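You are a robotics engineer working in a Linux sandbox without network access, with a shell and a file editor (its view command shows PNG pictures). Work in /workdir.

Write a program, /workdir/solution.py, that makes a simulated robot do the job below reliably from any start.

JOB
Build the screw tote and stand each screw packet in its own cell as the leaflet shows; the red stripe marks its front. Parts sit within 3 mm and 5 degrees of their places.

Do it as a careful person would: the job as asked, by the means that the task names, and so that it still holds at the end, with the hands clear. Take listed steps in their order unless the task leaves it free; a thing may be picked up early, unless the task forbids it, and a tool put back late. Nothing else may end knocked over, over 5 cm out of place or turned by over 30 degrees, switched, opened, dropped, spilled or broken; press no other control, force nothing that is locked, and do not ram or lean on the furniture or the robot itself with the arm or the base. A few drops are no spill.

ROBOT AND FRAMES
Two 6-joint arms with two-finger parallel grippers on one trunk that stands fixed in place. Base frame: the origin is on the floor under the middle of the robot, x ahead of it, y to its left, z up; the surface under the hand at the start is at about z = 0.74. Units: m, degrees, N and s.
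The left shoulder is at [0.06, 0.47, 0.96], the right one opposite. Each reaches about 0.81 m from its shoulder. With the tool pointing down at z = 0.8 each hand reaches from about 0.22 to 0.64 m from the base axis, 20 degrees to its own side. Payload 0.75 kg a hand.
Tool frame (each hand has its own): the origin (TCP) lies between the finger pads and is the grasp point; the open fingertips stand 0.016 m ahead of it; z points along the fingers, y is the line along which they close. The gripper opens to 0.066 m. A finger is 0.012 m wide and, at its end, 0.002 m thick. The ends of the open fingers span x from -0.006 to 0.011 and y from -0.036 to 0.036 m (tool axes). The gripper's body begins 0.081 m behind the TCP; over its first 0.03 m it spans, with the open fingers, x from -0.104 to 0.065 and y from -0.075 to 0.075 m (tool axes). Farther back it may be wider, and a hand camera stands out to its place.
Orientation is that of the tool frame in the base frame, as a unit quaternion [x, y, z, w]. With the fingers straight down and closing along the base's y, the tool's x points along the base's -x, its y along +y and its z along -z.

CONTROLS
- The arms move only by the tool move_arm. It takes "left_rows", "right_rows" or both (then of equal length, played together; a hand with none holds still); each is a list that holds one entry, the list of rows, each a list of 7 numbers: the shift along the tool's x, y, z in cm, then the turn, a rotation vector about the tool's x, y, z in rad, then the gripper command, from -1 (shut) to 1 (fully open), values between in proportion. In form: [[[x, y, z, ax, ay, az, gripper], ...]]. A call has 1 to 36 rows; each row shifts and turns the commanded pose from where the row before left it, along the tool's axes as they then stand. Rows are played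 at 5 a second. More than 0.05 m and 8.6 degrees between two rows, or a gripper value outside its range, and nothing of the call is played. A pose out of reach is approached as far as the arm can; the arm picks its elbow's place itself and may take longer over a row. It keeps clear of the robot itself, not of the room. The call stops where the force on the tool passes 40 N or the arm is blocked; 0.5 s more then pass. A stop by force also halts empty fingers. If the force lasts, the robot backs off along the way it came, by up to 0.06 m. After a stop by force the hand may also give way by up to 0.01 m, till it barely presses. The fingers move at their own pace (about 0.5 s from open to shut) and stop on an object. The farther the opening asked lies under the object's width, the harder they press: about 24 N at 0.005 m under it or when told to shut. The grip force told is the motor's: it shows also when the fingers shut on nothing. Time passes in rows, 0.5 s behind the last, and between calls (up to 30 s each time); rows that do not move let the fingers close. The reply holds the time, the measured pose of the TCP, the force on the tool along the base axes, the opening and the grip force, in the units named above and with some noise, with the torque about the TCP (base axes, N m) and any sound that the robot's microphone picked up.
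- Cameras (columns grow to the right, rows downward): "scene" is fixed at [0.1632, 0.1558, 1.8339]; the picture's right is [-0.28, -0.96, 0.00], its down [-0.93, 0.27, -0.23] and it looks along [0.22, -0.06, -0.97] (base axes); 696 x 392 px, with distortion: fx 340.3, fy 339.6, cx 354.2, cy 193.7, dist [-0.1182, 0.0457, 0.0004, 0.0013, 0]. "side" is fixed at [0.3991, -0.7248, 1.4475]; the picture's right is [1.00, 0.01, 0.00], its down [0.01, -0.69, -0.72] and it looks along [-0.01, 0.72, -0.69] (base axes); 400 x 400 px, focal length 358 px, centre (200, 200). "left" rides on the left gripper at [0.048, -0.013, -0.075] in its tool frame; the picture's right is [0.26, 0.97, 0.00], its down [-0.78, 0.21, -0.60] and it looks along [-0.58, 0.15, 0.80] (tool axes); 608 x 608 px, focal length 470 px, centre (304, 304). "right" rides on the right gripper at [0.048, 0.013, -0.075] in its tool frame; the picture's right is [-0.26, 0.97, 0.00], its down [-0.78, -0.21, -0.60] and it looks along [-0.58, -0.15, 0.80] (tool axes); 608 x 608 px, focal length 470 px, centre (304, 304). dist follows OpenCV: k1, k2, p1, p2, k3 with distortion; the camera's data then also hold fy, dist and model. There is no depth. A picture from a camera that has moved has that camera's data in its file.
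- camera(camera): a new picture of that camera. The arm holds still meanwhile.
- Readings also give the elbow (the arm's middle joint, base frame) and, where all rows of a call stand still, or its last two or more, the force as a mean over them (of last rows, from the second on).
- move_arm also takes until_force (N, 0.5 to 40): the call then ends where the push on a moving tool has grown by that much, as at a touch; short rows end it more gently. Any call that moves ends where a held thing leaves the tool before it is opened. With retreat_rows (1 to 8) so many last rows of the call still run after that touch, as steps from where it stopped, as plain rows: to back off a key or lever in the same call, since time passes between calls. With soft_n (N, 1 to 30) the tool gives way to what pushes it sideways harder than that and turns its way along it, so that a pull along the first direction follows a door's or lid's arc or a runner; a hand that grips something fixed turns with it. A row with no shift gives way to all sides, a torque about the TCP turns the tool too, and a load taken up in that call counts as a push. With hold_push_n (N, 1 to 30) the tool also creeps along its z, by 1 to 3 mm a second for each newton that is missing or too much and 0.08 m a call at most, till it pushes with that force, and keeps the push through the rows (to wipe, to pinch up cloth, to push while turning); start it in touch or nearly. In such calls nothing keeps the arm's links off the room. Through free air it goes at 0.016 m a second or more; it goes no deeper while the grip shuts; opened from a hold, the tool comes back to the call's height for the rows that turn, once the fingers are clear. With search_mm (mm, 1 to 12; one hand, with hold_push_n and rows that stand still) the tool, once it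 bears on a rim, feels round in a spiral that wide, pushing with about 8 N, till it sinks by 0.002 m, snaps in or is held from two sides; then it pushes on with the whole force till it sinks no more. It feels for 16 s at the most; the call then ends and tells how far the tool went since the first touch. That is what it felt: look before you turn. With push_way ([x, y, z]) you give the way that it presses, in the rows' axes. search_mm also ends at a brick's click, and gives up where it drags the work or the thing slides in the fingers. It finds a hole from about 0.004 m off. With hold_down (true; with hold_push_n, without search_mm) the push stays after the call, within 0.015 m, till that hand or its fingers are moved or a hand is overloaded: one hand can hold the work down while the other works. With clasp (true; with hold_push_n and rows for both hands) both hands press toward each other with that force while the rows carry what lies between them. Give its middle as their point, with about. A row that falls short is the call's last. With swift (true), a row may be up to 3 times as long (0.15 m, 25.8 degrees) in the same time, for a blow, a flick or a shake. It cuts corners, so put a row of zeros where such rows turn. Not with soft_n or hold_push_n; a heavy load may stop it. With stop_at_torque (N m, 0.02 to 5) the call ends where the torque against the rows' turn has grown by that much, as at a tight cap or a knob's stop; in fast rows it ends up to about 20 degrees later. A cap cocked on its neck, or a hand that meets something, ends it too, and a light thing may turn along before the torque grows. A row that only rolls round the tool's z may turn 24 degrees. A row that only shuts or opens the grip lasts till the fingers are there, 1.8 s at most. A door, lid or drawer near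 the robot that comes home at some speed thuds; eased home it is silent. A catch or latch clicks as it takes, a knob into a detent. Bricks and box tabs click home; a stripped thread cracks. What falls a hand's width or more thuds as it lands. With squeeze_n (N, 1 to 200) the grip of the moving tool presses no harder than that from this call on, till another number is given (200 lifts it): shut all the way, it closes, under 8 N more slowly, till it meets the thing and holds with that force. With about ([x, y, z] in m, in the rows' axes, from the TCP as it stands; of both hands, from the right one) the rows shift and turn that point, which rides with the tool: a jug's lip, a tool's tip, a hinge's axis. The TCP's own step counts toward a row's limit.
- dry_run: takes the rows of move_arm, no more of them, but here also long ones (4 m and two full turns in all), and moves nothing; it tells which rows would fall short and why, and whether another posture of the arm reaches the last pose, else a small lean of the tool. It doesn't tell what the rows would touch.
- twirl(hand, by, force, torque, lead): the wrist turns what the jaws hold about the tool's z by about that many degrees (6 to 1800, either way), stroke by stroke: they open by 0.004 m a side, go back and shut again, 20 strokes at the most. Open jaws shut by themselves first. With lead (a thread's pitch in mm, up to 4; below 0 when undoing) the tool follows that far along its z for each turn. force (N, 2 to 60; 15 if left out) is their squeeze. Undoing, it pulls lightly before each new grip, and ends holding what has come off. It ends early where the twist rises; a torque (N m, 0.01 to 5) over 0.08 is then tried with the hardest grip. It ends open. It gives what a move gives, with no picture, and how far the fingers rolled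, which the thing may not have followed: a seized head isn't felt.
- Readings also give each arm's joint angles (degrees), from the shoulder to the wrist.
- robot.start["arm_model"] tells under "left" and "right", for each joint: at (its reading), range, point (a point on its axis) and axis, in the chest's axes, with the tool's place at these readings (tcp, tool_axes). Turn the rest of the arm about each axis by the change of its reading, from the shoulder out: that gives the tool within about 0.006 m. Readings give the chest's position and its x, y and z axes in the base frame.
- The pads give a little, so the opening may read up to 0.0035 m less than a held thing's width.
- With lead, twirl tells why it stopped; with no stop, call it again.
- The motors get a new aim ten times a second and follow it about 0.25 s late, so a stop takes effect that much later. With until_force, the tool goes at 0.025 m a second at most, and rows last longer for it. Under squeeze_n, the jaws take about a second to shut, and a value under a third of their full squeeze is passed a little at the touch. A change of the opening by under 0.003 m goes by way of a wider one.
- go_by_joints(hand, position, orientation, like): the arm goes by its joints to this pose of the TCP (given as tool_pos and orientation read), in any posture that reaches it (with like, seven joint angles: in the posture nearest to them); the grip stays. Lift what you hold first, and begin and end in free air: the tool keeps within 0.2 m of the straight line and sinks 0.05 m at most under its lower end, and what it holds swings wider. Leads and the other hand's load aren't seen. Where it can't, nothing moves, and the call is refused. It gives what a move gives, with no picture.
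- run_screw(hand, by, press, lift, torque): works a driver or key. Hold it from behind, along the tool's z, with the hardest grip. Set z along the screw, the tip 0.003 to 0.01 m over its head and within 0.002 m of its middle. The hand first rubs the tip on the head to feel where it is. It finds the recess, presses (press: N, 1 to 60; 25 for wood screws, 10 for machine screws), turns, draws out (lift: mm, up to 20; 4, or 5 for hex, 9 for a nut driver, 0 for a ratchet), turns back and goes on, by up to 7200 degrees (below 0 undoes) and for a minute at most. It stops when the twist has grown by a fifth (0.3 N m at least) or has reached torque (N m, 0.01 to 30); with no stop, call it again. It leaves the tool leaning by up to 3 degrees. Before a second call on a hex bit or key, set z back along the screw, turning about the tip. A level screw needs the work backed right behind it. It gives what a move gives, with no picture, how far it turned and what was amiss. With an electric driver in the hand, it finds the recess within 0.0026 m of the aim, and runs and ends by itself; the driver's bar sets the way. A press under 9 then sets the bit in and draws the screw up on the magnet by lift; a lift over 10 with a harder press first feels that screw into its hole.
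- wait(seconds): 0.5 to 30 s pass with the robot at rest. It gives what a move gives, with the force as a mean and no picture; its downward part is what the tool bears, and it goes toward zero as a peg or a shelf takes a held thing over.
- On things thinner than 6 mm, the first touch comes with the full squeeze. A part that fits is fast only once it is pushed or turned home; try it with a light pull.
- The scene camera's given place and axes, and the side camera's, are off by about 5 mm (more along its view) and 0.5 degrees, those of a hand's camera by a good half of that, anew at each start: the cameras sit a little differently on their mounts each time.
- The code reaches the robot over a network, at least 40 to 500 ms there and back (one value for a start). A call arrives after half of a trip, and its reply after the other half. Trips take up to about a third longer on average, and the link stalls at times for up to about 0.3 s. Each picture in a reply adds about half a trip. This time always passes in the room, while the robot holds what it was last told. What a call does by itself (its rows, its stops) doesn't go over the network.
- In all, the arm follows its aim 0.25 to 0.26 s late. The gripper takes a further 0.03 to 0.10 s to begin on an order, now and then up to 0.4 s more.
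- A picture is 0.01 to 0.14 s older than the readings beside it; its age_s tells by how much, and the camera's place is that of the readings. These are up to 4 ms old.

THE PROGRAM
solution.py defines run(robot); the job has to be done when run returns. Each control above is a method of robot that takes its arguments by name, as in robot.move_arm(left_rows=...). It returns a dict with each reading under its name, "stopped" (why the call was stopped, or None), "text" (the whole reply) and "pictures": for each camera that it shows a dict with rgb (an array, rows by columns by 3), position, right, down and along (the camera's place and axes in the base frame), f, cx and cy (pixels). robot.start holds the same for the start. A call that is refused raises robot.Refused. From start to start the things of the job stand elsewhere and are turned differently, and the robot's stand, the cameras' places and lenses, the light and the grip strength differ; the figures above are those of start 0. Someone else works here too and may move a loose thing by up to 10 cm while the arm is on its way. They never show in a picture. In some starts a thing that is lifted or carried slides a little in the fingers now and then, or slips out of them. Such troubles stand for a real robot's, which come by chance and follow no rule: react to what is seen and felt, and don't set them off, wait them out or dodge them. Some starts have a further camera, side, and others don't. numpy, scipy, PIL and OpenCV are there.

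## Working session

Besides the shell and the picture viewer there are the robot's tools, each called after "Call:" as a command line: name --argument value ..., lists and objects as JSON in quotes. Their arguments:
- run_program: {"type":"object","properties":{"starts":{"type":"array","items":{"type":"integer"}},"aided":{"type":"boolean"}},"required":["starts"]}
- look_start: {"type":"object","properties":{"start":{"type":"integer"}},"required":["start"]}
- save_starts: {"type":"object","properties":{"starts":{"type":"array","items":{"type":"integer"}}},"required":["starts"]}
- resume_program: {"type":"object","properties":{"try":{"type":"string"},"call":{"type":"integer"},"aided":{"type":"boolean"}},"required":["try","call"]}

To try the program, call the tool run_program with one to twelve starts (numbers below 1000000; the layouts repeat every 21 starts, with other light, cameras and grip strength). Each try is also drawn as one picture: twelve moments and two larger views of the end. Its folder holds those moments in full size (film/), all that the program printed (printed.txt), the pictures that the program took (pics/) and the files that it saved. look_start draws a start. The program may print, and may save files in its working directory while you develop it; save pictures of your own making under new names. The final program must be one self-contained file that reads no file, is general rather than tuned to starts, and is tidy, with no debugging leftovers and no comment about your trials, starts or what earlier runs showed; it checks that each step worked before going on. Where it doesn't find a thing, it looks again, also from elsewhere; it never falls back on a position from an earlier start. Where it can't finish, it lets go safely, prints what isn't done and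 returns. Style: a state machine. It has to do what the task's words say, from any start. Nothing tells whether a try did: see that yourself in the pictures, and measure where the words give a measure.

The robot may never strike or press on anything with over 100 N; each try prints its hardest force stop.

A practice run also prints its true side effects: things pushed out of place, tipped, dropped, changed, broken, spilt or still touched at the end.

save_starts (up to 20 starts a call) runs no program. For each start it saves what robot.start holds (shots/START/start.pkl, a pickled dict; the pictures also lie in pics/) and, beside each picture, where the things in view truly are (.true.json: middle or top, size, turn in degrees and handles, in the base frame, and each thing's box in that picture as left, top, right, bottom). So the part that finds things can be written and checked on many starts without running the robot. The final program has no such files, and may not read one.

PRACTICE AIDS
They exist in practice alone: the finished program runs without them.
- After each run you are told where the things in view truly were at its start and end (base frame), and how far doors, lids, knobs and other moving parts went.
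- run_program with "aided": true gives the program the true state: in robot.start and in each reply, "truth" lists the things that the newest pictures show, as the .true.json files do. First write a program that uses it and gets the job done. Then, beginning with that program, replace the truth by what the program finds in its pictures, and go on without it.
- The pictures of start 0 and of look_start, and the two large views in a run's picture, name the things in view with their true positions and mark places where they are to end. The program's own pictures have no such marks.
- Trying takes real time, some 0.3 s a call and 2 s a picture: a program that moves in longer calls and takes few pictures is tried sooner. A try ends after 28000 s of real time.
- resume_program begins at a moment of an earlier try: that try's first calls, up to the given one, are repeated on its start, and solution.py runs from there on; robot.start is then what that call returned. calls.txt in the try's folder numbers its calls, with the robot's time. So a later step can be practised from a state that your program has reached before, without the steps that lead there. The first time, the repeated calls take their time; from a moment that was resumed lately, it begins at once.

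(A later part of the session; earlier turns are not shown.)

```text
    log('STATE',name,s.thing and s.thing.name,f'real {_t.time()-DEV.t0:.0f} cpu {_t.process_time():.0f}');open(f's{DEV.n:04d}_{name}.snap','wb').write(freeze(s,DEV.robot))
    ~~~^^^^^^^^^^^^^^^^^^^^^^^^^^^^^^^^^^^^^^^^^^^^^^^^^^^^^^^^^^^^^^^^^^^^^^^^^^^^^^^^^^^^^^^^^^^^^^^^^^
  File "solution.py", line 2339, in log
    print(f'[{DEV.n} {DEV.t:.0f}]',*a,file=DEV.f,flush=True)
    ~~~~~^^^^^^^^^^^^^^^^^^^^^^^^^^^^^^^^^^^^^^^^^^^^^^^^^^^
TypeError: <lambda>() got an unexpected keyword argument 'file'

During handling of the above exception, another exception occurred:

Traceback (most recent call last):
  File "solution.py", line 2402, in run
    except Exception as e: log('CRASH',repr(e),[f'{f.name}:{f.line}' for f in _tb.extract_tb(e.__traceback__) if f.name not in('_','<lambda>','run')][-3:]);print('CRASH',repr(e))
                           ~~~^^^^^^^^^^^^^^^^^^^^^^^^^^^^^^^^^^^^^^^^^^^^^^^^^^^^^^^^^^^^^^^^^^^^^^^^^^^^^^^^^^^^^^^^^^^^^^^^^^^^^^^^^^^^^^^^^^^^^^^^^^^^^
  File "solution.py", line 2339, in log
    print(f'[{DEV.n} {DEV.t:.0f}]',*a,file=DEV.f,flush=True)
    ~~~~~^^^^^^^^^^^^^^^^^^^^^^^^^^^^^^^^^^^^^^^^^^^^^^^^^^^
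TypeError: <lambda>() got an unexpected keyword argument 'file'
```

```bash
cd /workdir && tail -5 src/y_log.py && wc src/*.py && cat build.py
```

```text
        DEV.exp(job) if DEV.exp else job.run()
    except KeyboardInterrupt: pass
    except Exception as e: log('CRASH',repr(e),[f'{f.name}:{f.line}' for f in _tb.extract_tb(e.__traceback__) if f.name not in('_','<lambda>','run')][-3:]);print('CRASH',repr(e))
    flush();pickle.dump(DEV.moves,open('moves.pkl','wb'));log('END',f'real {_t.time()-DEV.t0:.0f}')
print=lambda *a,_p=print:None if a[0].startswith('Setback') else _p(*a)
   117    441   3254 src/a_base.py
   212   1448  11091 src/b_parts.py
   148    722   6496 src/c_belief.py
   319   1975  17637 src/d_vision.py
   246   1535  12800 src/e_arm.py
   259   1613  14429 src/f_room.py
   289   1982  17308 src/g_plan.py
   335   1842  17079 src/h_skills.py
   362   1903  18121 src/i_job.py
    28     91   1503 src/x_draw.py
    71    261   4510 src/y_log.py
  2386  13813 124228 total
"""build.py final | build.py [-r snapfile] [-x extra.py] [-s 'stop expr of (j,n)']"""
import sys,glob,base64
a=sys.argv[1:];s='\n\n'.join(open(f).read() for f in sorted(glob.glob('src/[a-w]_*.py')))
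if a!=['final']:
    s+='\n\n'+open('src/x_draw.py').read()+open('src/y_log.py').read();o=dict(zip(a[::2],a[1::2]))
    if '-x' in o: s+=open(o['-x']).read()
    if '-s' in o: s+=f"DEV.stop=lambda j,n:{o['-s']}\n"
    if '-r' in o: s+=f"DEV.resume={base64.b64encode(open(o['-r'],'rb').read())!r}\n"
compile(s,'solution.py','exec');open('solution.py','w').write(s)
```

```bash
cd /workdir && cat src/a_base.py src/b_parts.py src/e_arm.py
```

```text
"""Builds the screw tote and stands each screw packet in the cell that the leaflet gives it.

One Kalman filter holds the poses of all things together with the errors of both arms and all
cameras, and is fed by fitting the known edges of the parts to the pictures. Grasps, views and
paths are planned against that model. A state machine (class Job) runs the work.
"""
import collections
import contextlib
import functools
import itertools
import math

import cv2
import numpy as np
from scipy.spatial.transform import Rotation

MM, DEG = 1e-3, math.pi / 180
TABLE_Z = 0.74
X, Y, Z = np.eye(3)
IDENTITY = np.eye(4)
RANDOM = np.random.default_rng(0)
norm = np.linalg.norm


class Trouble(Exception):
    """A step did not work."""


class Missing(Trouble):
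    """A thing is not where it was believed to be."""


# ---------------------------------------------------------------------------------------------
# Poses: 4 x 4 matrices, or arrays of them
# ---------------------------------------------------------------------------------------------

def unit(v):
    return v / (norm(v, axis=-1, keepdims=True) + 1e-12)


def dot(a, b):
    return np.einsum('...i,...i->...', a, b)


def shift(v):
    v = np.asarray(v, float)
    pose = np.broadcast_to(IDENTITY, v.shape[:-1] + (4, 4)).copy()
    pose[..., :3, 3] = v
    return pose


def turn(rotation_vector):
    v = np.array(rotation_vector, float)
    pose = shift(0 * v)
    pose[..., :3, :3] = Rotation.from_rotvec(v.reshape(-1, 3)).as_matrix().reshape(v.shape + (3,))
    return pose


def about(axis, angle):
    """The turn about the x (0), y (1) or z (2) axis."""
    pose = np.broadcast_to(IDENTITY, np.shape(angle) + (4, 4)).copy()
    i, j = (axis + 1) % 3, (axis + 2) % 3
    pose[..., i, i] = pose[..., j, j] = np.cos(angle)
    pose[..., j, i] = np.sin(angle)
    pose[..., i, j] = -pose[..., j, i]
    return pose


def motion(six):
    """The pose made of a shift and a rotation vector."""
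    pose = turn(six[..., 3:])
    pose[..., :3, 3] = six[..., :3]
    return pose


def inverse(pose):
    return np.linalg.inv(pose)


def offset(start, end):
    """The shift and rotation vector, in the axes of start, that lead to end."""
    step = inverse(start) @ end
    return np.concatenate([step[..., :3, 3], Rotation.from_matrix(step[..., :3, :3]).as_rotvec()], -1)


def rotate(pose, vectors):
    return vectors @ np.swapaxes(pose[..., :3, :3], -1, -2)


def carry(pose, points):
    return rotate(pose, points) + (pose[..., None, :3, 3] if np.ndim(points) > 1 else pose[..., :3, 3])


def adjoint(pose):
    """Maps a small motion in the axes of pose to the same motion in the outer axes."""
    out = np.zeros((6, 6))
    x, y, z = pose[:3, 3]
    out[:3, :3] = out[3:, 3:] = pose[:3, :3]
    out[:3, 3:] = np.array([[0, -z, y], [z, 0, -x], [-y, x, 0]]) @ pose[:3, :3]
    return out


def raised(pose, height):
    return shift(np.multiply.outer(height, Z)) @ pose


def heading(pose):
    return math.atan2(pose[1, 0], pose[0, 0])


def spread(millimetres, degrees):
    """Six standard deviations of a pose."""
    return np.r_[np.broadcast_to(millimetres, 3) * MM, np.broadcast_to(degrees, 3) * DEG]


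def grid(*axes):
    return np.array(list(itertools.product(*axes)), float)
# ---------------------------------------------------------------------------------------------
# The kit: shapes (given in mm) and their places on the tote's floor
# ---------------------------------------------------------------------------------------------

# Lowest hue, highest hue and least saturation of each material.
TINTS = {'red': (-14, 13, .45), 'orange': (15, 33, .6), 'yellow': (41, 68, .5), 'green': (95, 160, .28),
         'blue': (205, 238, .33), 'purple': (248, 300, .28), 'pine': (31, 62, .25), 'brown': (15, 34, .27),
         'wood': (15, 55, .27)}
COLOURS = tuple(TINTS)[:6]
HALF_TURN = about(2, math.pi)


def rectangle(half_x, half_y, x=0, y=0):
    return [(x - half_x, y - half_y), (x + half_x, y - half_y), (x + half_x, y + half_y), (x - half_x, y + half_y)]


def circle(radius, x=0, y=0):
    return [(x + radius * math.cos(a), y + radius * math.sin(a)) for a in np.arange(10) * 36 * DEG]


def mirrored(right_half):
    return list(right_half) + [(-x, y) for x, y in reversed(right_half)]


class Shape:
    """Edges to fit, tinted points to recognise, boxes to keep clear of and spots to pinch."""

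    def __init__(self, kind, tint, symmetries=(), lying=(), step=5):
        self.kind, self.tint, self.step = kind, tint, step
        self.name = f'{tint} packet' if kind == 'packet' else kind
        self.turns = [IDENTITY, *symmetries]
        self.attitudes = [IDENTITY] + [about(axis, math.pi / 2) for axis in lying]
        self.facings = [IDENTITY]           # the ways round that differ only in small marks
        self.edges = np.zeros((0, 4, 3))    # point, tangent and the normals of the two faces
        self.radius = np.zeros(0)           # of the outline of a round peg
        self.segment = np.zeros(0, int)
        self.boxes = np.zeros((0, 2, 3))    # middle and half size
        self.paint = np.zeros((0, 3))
        self.paint_tint = np.zeros(0, int)
        self.pinches = []

    def edge(self, a, b, normal_a, normal_b, radius=0):
        a, b = np.array(a, float), np.array(b, float)
        length = norm(b - a)
        count = max(round(length / self.step), min(3, round(length / 2.5)), 1)
        rows = [[(a + (b - a) * (i + .7) / (count + .4)) * MM, unit(b - a), normal_a, normal_b] for i in range(count)]
        self.edges = np.concatenate([self.edges, rows])
        self.radius = np.r_[self.radius, [radius * MM] * count]
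        self.segment = np.r_[self.segment, [self.segment.max(initial=-1) + 1] * count]

    def prism(self, outline, low, high, axes=(X, Y, Z), caps=(-1, 1), sides=True):
        """The edges of an outline (anticlockwise; a hole's clockwise) drawn out along the third axis."""
        corners, up = np.array(outline, float) @ np.array(axes[:2]), axes[2]
        for a, b, c in zip(corners, np.roll(corners, -1, 0), np.roll(corners, -2, 0)):
            out, next_out = np.cross(unit(b - a), up), np.cross(unit(c - b), up)
            for cap in caps:
                level = up * (high if cap > 0 else low)
                self.edge(a + level, b + level, cap * up, out)
            if sides and np.cross(out, next_out) @ up > .9:
                self.edge(b + up * low, b + up * high, out, next_out)
        return self

    def hole(self, outline, low, high, caps=(1,), axes=(X, Y, Z)):
        return self.prism(outline[::-1], low, high, axes, caps, sides=False)

    def tinted(self, points, tint):
        self.paint = np.concatenate([self.paint, points * MM])
        self.paint_tint = np.r_[self.paint_tint, [list(TINTS).index(tint)] * len(points)]
        return self

    def box(self, half_x, half_y, low, high, y=0, painted=True):
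        middle, half = np.array([0, y, (low + high) / 2]), np.array([half_x, half_y, (high - low) / 2])
        self.boxes = np.concatenate([self.boxes, [[middle * MM, half * MM]]])
        counts = np.round(np.sqrt(half / 1.8)).astype(int)
        points = middle + half * grid(*[(2 * np.arange(n) + 1) / n - 1 for n in counts])
        return self.tinted(points, self.tint) if painted else self

    def block(self, half_x, half_y, low, high, caps=(-1, 1)):
        return self.prism(rectangle(half_x, half_y), low, high, caps=caps).box(half_x, half_y, low, high)

    def pinch(self, points, closing, width, cost=0.0):
        self.pinches += [(np.array(p) * MM, closing, width * MM, cost) for p in points]
        return self

    def add(self, other, pose, hidden):
        """Takes in another shape, less the points that are hidden."""
        edges, boxes = rotate(pose, other.edges), np.abs(rotate(pose, other.boxes))
        edges[:, 0], boxes[:, 0] = carry(pose, other.edges[:, 0]), carry(pose, other.boxes[:, 0])
        paint = carry(pose, other.paint)
        edge_shown, paint_shown = ~hidden(edges[:, 0]), ~hidden(paint) & (other.paint[:, 2] >= other.middle[2])
        self.edges = np.concatenate([self.edges, edges[edge_shown]])
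        self.radius = np.r_[self.radius, other.radius[edge_shown]]
        self.boxes = np.concatenate([self.boxes, boxes])
        self.paint = np.concatenate([self.paint, paint[paint_shown]])
        self.paint_tint = np.r_[self.paint_tint, other.paint_tint[paint_shown]]

    def corners(self):
        return (self.boxes[:, :1] + self.boxes[:, 1:] * grid(*[(-1, 1)] * 3)).reshape(-1, 3)

    def middle(self):
        return (self.corners.min(0) + self.corners.max(0)) / 2

    def size(self):
        return norm(self.corners - self.middle, axis=1).max()

    def symmetries(self):
        return shift(self.middle) @ np.array(self.turns) @ shift(-self.middle)

    def nearest(self, pose, other):
        """Of the poses that look like this one, that which is turned least against the other."""
        return max(pose @ self.symmetries, key=lambda twin: np.sum(twin[:3, :3] * other[:3, :3]))

    def resting(self, attitude, spot, level=TABLE_Z):
        """The pose with this attitude whose middle is over the spot and whose foot is on the level."""
        height = level - rotate(attitude, self.corners - self.middle)[..., 2].min(-1)
        return shift(spot * [1, 1, 0] + np.multiply.outer(height, Z)) @ attitude @ shift(-self.middle)


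POST_X, POST_Y, SLOT_X, CELL_X, CELL_Y = 107, 62, 33, 65.4, 29
TENON, POST_TOP, PEG_TOP, SLOT_DEPTH, RACK_FOOT, RACK_PITCH = 13.7, 44.3, 63.3, 10, 8, 40
HOLDER_HOLES, HOLDER_HEIGHT = (-82.5, -27.5, 27.5, 82.5), 20
UPRIGHT = (X, Z, -Y)
ANY_WAY_UP = [about(axis, math.pi) for axis in range(3)]


def floor_shape():
    shape = Shape('floor', 'pine', step=7).prism(rectangle(125, 80), -14, 0, caps=(1,)).box(125, 80, -18, 0)
    for x, y in grid((-POST_X, POST_X), (-POST_Y, POST_Y)):
        shape.hole(rectangle(7.3, 7.3, x, y), 0, 0)
    for x in (-SLOT_X, SLOT_X):
        shape.hole(rectangle(3.3, 58.5, x), 0, 0)
    for a, b in itertools.pairwise([(-50, -80, 0), (-50, -68.5, 0), (50, -68.5, 0), (50, -80, 0)]):
        shape.edge(a, b, Z, Z)
    for y in (0, 20, 38):
        shape.pinch({(0, -y, -1.5), (0, y, -1.5)}, X, 2 * SLOT_X - 6.6, y / 200)
    return shape.tinted(grid(range(-35, 36, 10), (-77, -75, -73), [0]), 'red')


def post_shape():
    """The grooves face +x and +y."""
    gap, root = 3.5, 6
    body = [(-11, -11), (11, -11), (11, -gap), (root, -gap), (root, gap), (11, gap),
            (11, 11), (gap, 11), (gap, root), (-gap, root), (-gap, 11), (-11, 11)]
    shape = Shape('post', 'brown', lying=[0], step=4).prism(body, 0, POST_TOP).box(11, 11, 0, POST_TOP)
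    shape.facings = about(2, np.arange(4) * math.pi / 2)
    shape.block(7, 7, -TENON, 0, caps=(-1,)).box(2.8, 2.8, POST_TOP, PEG_TOP)
    for radius in (-4, 4):
        shape.edge((0, 0, POST_TOP), (0, 0, PEG_TOP - 2), 0 * Z, 0 * Z, radius)
    for closing in (X, Y):
        shape.pinch([(0, 0, 30)], closing, 22).pinch([(0, 0, 38), (0, 0, 8)], closing, 22, .6)
    for angle in np.arange(0, 180, 22.5) * DEG:
        shape.pinch([(0, 0, POST_TOP + 8)], rotate(about(2, angle), X), 8, 3)
    return shape


def board_shape(kind, tint, half, height, top=(), symmetries=ANY_WAY_UP):
    outline = mirrored([(half - 3, 0), (half, 3), (half, height - 3), (half - 3, height), *top])
    shape = Shape(kind, tint, symmetries, [0]).prism(outline, -3, 3, UPRIGHT, sides=False).box(half, 3, 0, height)
    for x in np.arange(13 if top else 0, half - 8, 15):
        shape.pinch({(side * x, 0, z) for side in (-1, 1) for z in (13, height - 13)}, Y, 6, (x / 45) ** 2)
    return shape


def handle_shape():
    outline = mirrored([(27.3, 0), (29.3, 2), (29.3, 21.7), (36.7, 21.7), (36.7, 2), (38.7, 0), (103, 0), (103, 43),
                        (92.6, 43), (62.7, 105.5), (48.7, 115.4)])
    shape = Shape('handle', 'brown', [HALF_TURN], [0]).prism(outline, -3, 3, UPRIGHT, sides=False)
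    for y, (z, normal) in itertools.product((-3, 3), ((72.5, Z), (97.6, -Z))):
        shape.edge((-28, y, z), (28, y, z), Y * y / 3, normal)
    shape.box(103, 3, 0, 44).box(85, 3, 44, 73).box(70, 3, 73, 98, painted=False).box(58, 3, 98, 115.4)
    shape.pinch([(0, 0, 104)], Y, 6).pinch([(-30, 0, 104), (30, 0, 104)], Y, 6, .6)
    return shape.pinch([(side * x, 0, z) for side in (-1, 1) for x, z in ((56, 88), (70, 58), (88, 25))], Y, 6, 2)


def rail_shape():
    shape = Shape('rail', 'brown', ANY_WAY_UP, [0]).block(74, 11, 0, 16)
    for x in (-POST_Y, POST_Y):
        shape.hole(circle(4.8, x), 0, 16, caps=(-1, 1))
    for x in (0, -20, 20, -45, 45):
        shape.pinch([(x, 0, 8)], Y, 22, (x / 35) ** 2).pinch([(x, 0, 8)], Z, 16, (x / 35) ** 2)
    return shape.pinch([(0, 0, 4), (0, 0, 12)], Y, 22, 1)


def packet_shape(colour):
    shape = Shape('packet', colour, [HALF_TURN], [0, 1]).block(26, 21, 0, 66)
    shape.facings = [IDENTITY, raised(about(1, math.pi), .066)]
    shape.pinch([(0, y, 59.5) for y in (-9, 9)], X, 52, .5).pinch([(0, y, 54) for y in (-9, 9)], X, 52, .3)
    for z in (14, 33, 52):
        shape.pinch([(0, 0, z)], X, 52).pinch([(0, 0, z)], Y, 42)
    return shape


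def holder_shape():
    shape = Shape('holder', 'pine', [HALF_TURN], step=7).block(105, 20, 0, HOLDER_HEIGHT)
    for x in HOLDER_HOLES:
        shape.hole(rectangle(8, 8, x), 0, HOLDER_HEIGHT)
    return shape.pinch([(0, 0, 10)], Y, 40).pinch([(-40, 0, 10), (40, 0, 10)], Y, 40, 1)


FLOOR, POST, HANDLE, RAIL, HOLDER = floor_shape(), post_shape(), handle_shape(), rail_shape(), holder_shape()
LONG_WALL, SHORT_WALL = board_shape('long wall', 'pine', 100.5, 44), board_shape('short wall', 'pine', 55.5, 44)
DIVIDER = board_shape('divider', 'brown', 58, 52.4, [(5.7, 52.4), (3.7, 50.4), (3.7, 30.6)], [HALF_TURN])
BOARDS = (LONG_WALL, SHORT_WALL, DIVIDER, HANDLE)
PACKETS = {colour: packet_shape(colour) for colour in COLOURS}
RACK = Shape('rack', 'wood').box(50, 136, 0, 23)
HOLDER_SLOTS = [(POST, pose) for pose in shift(grid(HOLDER_HOLES, [0], [HOLDER_HEIGHT]) * MM)]
RACK_SLOTS = [(shape, shift(np.array([0, (i - 3) * RACK_PITCH, RACK_FOOT]) * MM)) for i, shape in
              enumerate([LONG_WALL, LONG_WALL, SHORT_WALL, SHORT_WALL, DIVIDER, DIVIDER, HANDLE])]
# ---------------------------------------------------------------------------------------------
# The arms
# ---------------------------------------------------------------------------------------------

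UPPER_ARM, FOREARM, HAND = np.array([.05955, 0, .3]), .3, .1997
JOINT_AXES = (2, 1, 1, 0, 1, 0)
LINKS = (IDENTITY, shift(UPPER_ARM) @ about(1, -math.pi / 2), shift(FOREARM * X), IDENTITY, IDENTITY,
         shift(HAND * X) @ about(1, math.pi / 2))
LOWEST, HIGHEST = np.array([[-165, -60, 30, -166, 12, -166], [165, 65, 160, 166, 119, 166]]) * DEG
OPEN = .066
FINGERTIP = np.array([2.9, 0, 16]) * MM
CAMERA_MOUNTS = {'left': motion(np.array([.04828, -.01274, -.07438, -.5445, -.4188, 1.2634])),
                 'right': motion(np.array([.04837, .01282, -.07484, -.4492, -.5831, 1.7600]))}
# A finger's sections in mm: z, its inner and outer face, and its two rims.
FINGER = np.array([[16, 0, 1.5, -2.1, 7.9], [-30, 5, 22, -20, 17], [-41, 6.2, 25, -24, 22], [-50, 7, 26, -28, 30],
                   [-61, 7.5, 26, -30, 30], [-72, 7.5, 26, -21, 20]])
# Balls that hold the rest of the hand: x, y, z and radius in mm.
HAND_BALLS = np.array([*[(x, y, -85, 14) for x in (-9, 9) for y in range(-68, 69, 17)],
                       (52, -12, -86, 23), (52, 12, -86, 23), (30, 0, -105, 25), (-88, -11, -117, 22),
                       (-88, 11, -117, 22), (-52, 0, -122, 28), (0, 0, -125, 42), (0, 0, -160, 44), (0, 0, -200, 48)]) * MM


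def chain(joints):
    """The frames of the six joints and of the tool, from the shoulder."""
    frames = [np.broadcast_to(IDENTITY, joints.shape[:-1] + (4, 4))]
    for i, (axis, link) in enumerate(zip(JOINT_AXES, LINKS)):
        frames.append(frames[-1] @ about(axis, joints[..., i]) @ link)
    return frames


def unchain(pose):
    """The joint angles for a tool pose; the arm is stretched toward one that is out of reach."""
    wrist = pose[..., :3, 3] - HAND * pose[..., :3, 2]
    span, upper = np.clip(norm(wrist, axis=-1), .05, .603), norm(UPPER_ARM)
    waist, rise = np.arctan2(wrist[..., 1], wrist[..., 0]), np.arcsin(unit(wrist)[..., 2])
    shoulder = math.atan2(UPPER_ARM[2], UPPER_ARM[0]) - rise
    shoulder -= np.arccos((upper ** 2 + span ** 2 - FOREARM ** 2) / (2 * upper * span))
    pitch = np.arccos((FOREARM ** 2 + span ** 2 - upper ** 2) / (2 * FOREARM * span)) - rise
    rest = about(1, -pitch) @ about(2, -waist) @ pose @ about(1, -math.pi / 2)
    return np.stack([waist, shoulder, pitch + math.pi / 2 - shoulder, np.arctan2(rest[..., 1, 0], -rest[..., 2, 0]),
                     np.arccos(np.clip(rest[..., 0, 0], -1, 1)), np.arctan2(rest[..., 0, 1], rest[..., 0, 2])], -1)


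def twists(frames):
    """The motion that each joint gives to everything beyond it."""
    axes = np.array([frame[:3, axis] for frame, axis in zip(frames, JOINT_AXES)])
    return np.c_[np.cross([frame[:3, 3] for frame in frames[:6]], axes), axes].T


def burden(joints):
    """The torque of the arm's own weight at each joint."""
    frames = chain(joints)
    torque, moves = np.zeros(6), twists(frames)
    for link, point, mass in ((2, (-.075, 0, .04), .8), (3, (-.115, 0, 0), .73), (6, (-.02, 0, -.1), .7)):
        lift = moves[2] + np.cross(moves[3:].T, carry(frames[link], np.array(point)))[:, 2]
        torque[:link] -= 9.81 * mass * lift[:link]
    return torque


def finger_section(z, side, width):
    inner, outer, left, right = (np.interp(-z, -FINGER[:, 0], column) for column in FINGER.T[1:])
    return (grid((left, right), (inner, outer), [z]) * MM + width / 2 * Y) * [1, side, 1]


@functools.lru_cache(maxsize=256)
def hand_balls(width):
    balls = []
    for side, z in itertools.product((-1, 1), (15.3, 13, 10, 6, 1, -5, -12, -20, -29, -38, -47, -57, -66)):
        corners = finger_section(z, side, width)
        low, high = corners.min(0), corners.max(0)
        radius = (high[1] - low[1]) / 2
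        balls += [(x, low[1] + radius, low[2], radius) for x in np.linspace(low[0] + radius, high[0] - radius, 3)]
    return np.vstack([balls, HAND_BALLS])


class Stopped(Trouble):
    """The robot ended a move early."""


class Arm:
    """An arm whose true pose differs from its readings, and whose joints stick within a dead band."""
    DRIFT = spread(.35, .08)

    def __init__(self, robot, belief, side):
        self.robot, self.belief, self.side = robot, belief, side
        self.outward = 1 if side == 'left' else -1
        self.signs = np.array([-self.outward, 1, 1, -self.outward, 1, -self.outward])
        self.shoulder = np.array([.06, .47 * self.outward, .96])
        self.base = Frame(belief, None, shift(self.shoulder), spread((6, 6, 4), .35))
        self.zeros = belief.add(np.array([1.2, .7, .7, 3, 2.5, 3.5]) * DEG)
        self.sag = belief.add(np.array([.01, .05, .12, .3, .3, 1.5]) * DEG)
        self.drift = Frame(belief, self, IDENTITY, self.DRIFT)
        self.tool = Frame(belief, self.drift, IDENTITY, self.DRIFT)
        self.camera = Frame(belief, self.tool, CAMERA_MOUNTS[side], spread(3.3, .3))
        self.other = self.held = self.joints = self.command = None
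        self.claims = []    # joint angles that the other arm has to leave room for
        self.grip = OPEN
        self.bias = np.zeros((2, 6))    # learnt: where each joint stops, going down and going up
        self.read(robot.start)

    @property
    def error(self):
        return self.belief.mean[self.zeros] + self.belief.mean[self.sag] * self.torque

    @property
    def pose(self):
        return self.base.pose @ chain(self.joints + self.error)[-1]

    def jacobian(self):
        out, moves = self.base.jacobian(), adjoint(self.base.pose) @ twists(chain(self.joints + self.error))
        out[:, self.zeros], out[:, self.sag] = moves, moves * self.torque
        return out

    def tool_at(self, joints):
        return self.base.pose @ chain(joints + self.error)[-1] @ self.drift.local @ self.tool.local

    def solve(self, poses):
        """The readings that put the tool at these poses."""
        return unchain(inverse(self.base.pose) @ poses @ inverse(self.drift.local @ self.tool.local)) - self.error

    @staticmethod
    def leeway(joints):
        """How far the joints are inside their ranges; below zero the pose is out of reach."""
        return np.minimum(joints - LOWEST, HIGHEST - joints).min(-1)

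    def balls(self, joints, width, told=False):
        """The middles and radii of balls that hold the hand and the arm, truly or as the readings tell."""
        frames, base = (chain(joints), shift(self.shoulder)) if told else (chain(joints + self.error), self.base.pose)
        steps, hand = np.linspace(0, 1, 7)[:-1, None], hand_balls(round(width, 4))
        tool = base @ frames[6] @ self.drift.local @ self.tool.local
        middles = [carry(tool, hand[:, :3]), carry(base @ frames[2], steps * FOREARM * X),
                   carry(base @ frames[2], (1 - steps) * [-UPPER_ARM[2], 0, UPPER_ARM[0]])[..., 3:, :]]
        return np.concatenate(middles, -2), np.r_[hand[:, 3], [.045] * 9]

    def note(self, joints, sigmas):
        moved = 0 if self.joints is None else norm(joints - self.joints)
        self.joints, self.torque = joints, burden(joints)
        self.belief.fade(self.drift.slot, math.exp(-moved / 1.5), self.DRIFT)
        self.belief.fade(self.tool.slot, 0, sigmas)

    def read(self, reply):
        """Merges the joint readings with the tool's, whose noise is independent of theirs."""
        self.angles = list(reply[f'{self.side}_joint angles'])
        joints = np.delete(self.angles, 2) * DEG * self.signs
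        told = shift(reply[f'{self.side}_tool_pos'])
        told[:3, :3] = Rotation.from_quat(reply[f'{self.side}_orientation']).as_matrix()
        frames, sigmas = chain(joints), spread(.3, .115)
        tool = shift(self.shoulder) @ frames[-1]
        slopes = np.vstack([adjoint(inverse(frames[-1])) @ twists(frames) / sigmas[:, None], np.eye(6) / (.06 * DEG)])
        self.note(joints + np.linalg.lstsq(slopes, np.r_[offset(tool, told) / sigmas, np.zeros(6)], None)[0],
                  spread(.27, .06))
        self.width = reply[f'{self.side}_width']

    def photograph(self):
        """A picture; its camera data tell the joints more finely than the readings do."""
        picture = self.robot.camera(camera=self.side)['pictures'][self.side]
        joints = unchain(shift(-self.shoulder) @ camera_pose(picture) @ inverse(CAMERA_MOUNTS[self.side]))
        if np.abs(joints - self.joints).max() < 10 * DEG:
            self.note(joints, spread(.05, .015))
        return picture

    def band(self, joints):
        """How far each joint ends from its command, after going down and after going up."""
        load = burden(joints)[1]
        middle = np.array([0, -.1 + .235 * load, .25, 0, .1, 0]) * DEG
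        half = np.array([.15, .42 + .118 * load, .45, .25, .25, .15]) * DEG
        return middle + np.array([half, -half]) + self.bias

    def neutral(self, joints):
        return joints - self.band(joints).mean(0)

    def sync(self):
        """Gives the arm a known command that leaves it where it is; rows only add to the last one."""
        joints = self.neutral(self.joints)
        pose = shift(self.shoulder) @ chain(joints)[-1]
        self.command = self.joints
        with contextlib.suppress(self.robot.Refused):
            self.read(self.robot.go_by_joints(hand=self.side, position=pose[:3, 3].tolist(), like=self.angles,
                                              orientation=Rotation.from_matrix(pose[:3, :3]).as_quat().tolist()))
            self.command = joints

    def send(self, commands):
        """Plays joint commands as rows of the tool."""
        if self.command is None:
            self.sync()
        points, self.lesson = [self.command], None
        for goal in commands:
            step = offset(chain(points[-1])[-1], chain(goal)[-1])
            points.extend(np.linspace(points[-1], goal, 2 + int(max(norm(step[:3]) / .046, norm(step[3:]) / .142)))[1:])
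        poses = chain(np.array(points))[-1]
        rows = np.c_[offset(poses[:-1], poses[1:]) * [100, 100, 100, 1, 1, 1],
                     np.full(len(poses) - 1, np.clip(2 * self.grip / OPEN - 1, -1, 1))].tolist()
        for first in range(0, len(rows), 36):
            self.command = None
            reply = self.robot.move_arm(**{f'{self.side}_rows': [rows[first:first + 36]]})
            self.read(reply)
            self.other.read(reply)
            if reply['stopped'] or 'out of reach' in reply['text']:
                raise Stopped(f'the {self.side} arm stopped: {reply["stopped"] or "out of reach"}')
        self.command = points[-1]

    def commands(self, path):
        """The commands that lead the joints along a path, across their dead bands."""
        out, at, way = [], self.joints, np.zeros(6)
        for joints in path:
            moving = np.abs(joints - at) > .012 * DEG
            way, at = np.where(moving, np.sign(joints - at), way), np.where(moving, joints, at)
            down, up = self.band(joints)
            out.append(joints - (down * (1 - way) + up * (1 + way)) / 2)
        return out, way

    def follow(self, path, free=True):
        """Moves along a path and ends in the middle of the dead band, where the arm does not creep."""
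        commands, way = self.commands(path)
        self.send(commands + [commands[-1], self.neutral(path[-1])])
        self.bias += .4 * free * np.clip(self.joints - path[-1], -.6 * DEG, .6 * DEG) * [way < 0, way > 0]
        self.bias = np.clip(self.bias, -.7 * DEG, .7 * DEG)

    def line(self, pose, step, start):
        """The joints along a straight line to a tool pose."""
        whole = offset(start, pose)
        count = 1 + int((norm(whole[:3]) + .1 * norm(whole[3:])) / step)
        path = self.solve(start @ motion(np.linspace(0, 1, count + 1)[1:, None] * whole))
        if self.leeway(path).min() < -7 * DEG or np.abs(np.diff(path, axis=0)).max(initial=0) > 45 * DEG:
            raise Trouble(f'the {self.side} arm cannot follow a line there')
        return path

    def glide(self, *poses, step=.012, free=True):
        starts = [self.tool.pose, *poses]
        self.follow(np.concatenate([self.line(end, step, start) for start, end in zip(starts, poses)]), free)

    def settle(self, pose, within=.8 * MM):
        for patience in (1, 1, 1.3, 2, 3):
            if norm(offset(self.tool.pose, pose)[:3] * [1, 1, .7]) > within * patience:
                self.glide(pose)

    def set_grip(self, width):
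        if width != self.grip:
            self.grip = width
            self.send([self.neutral(self.joints)] * 2)


def camera_pose(picture):
    pose = shift(picture['position'])
    pose[:3, :3] = Rotation.from_matrix(np.array([picture[k] for k in ('right', 'down', 'along')]).T).as_matrix()
    return pose
```

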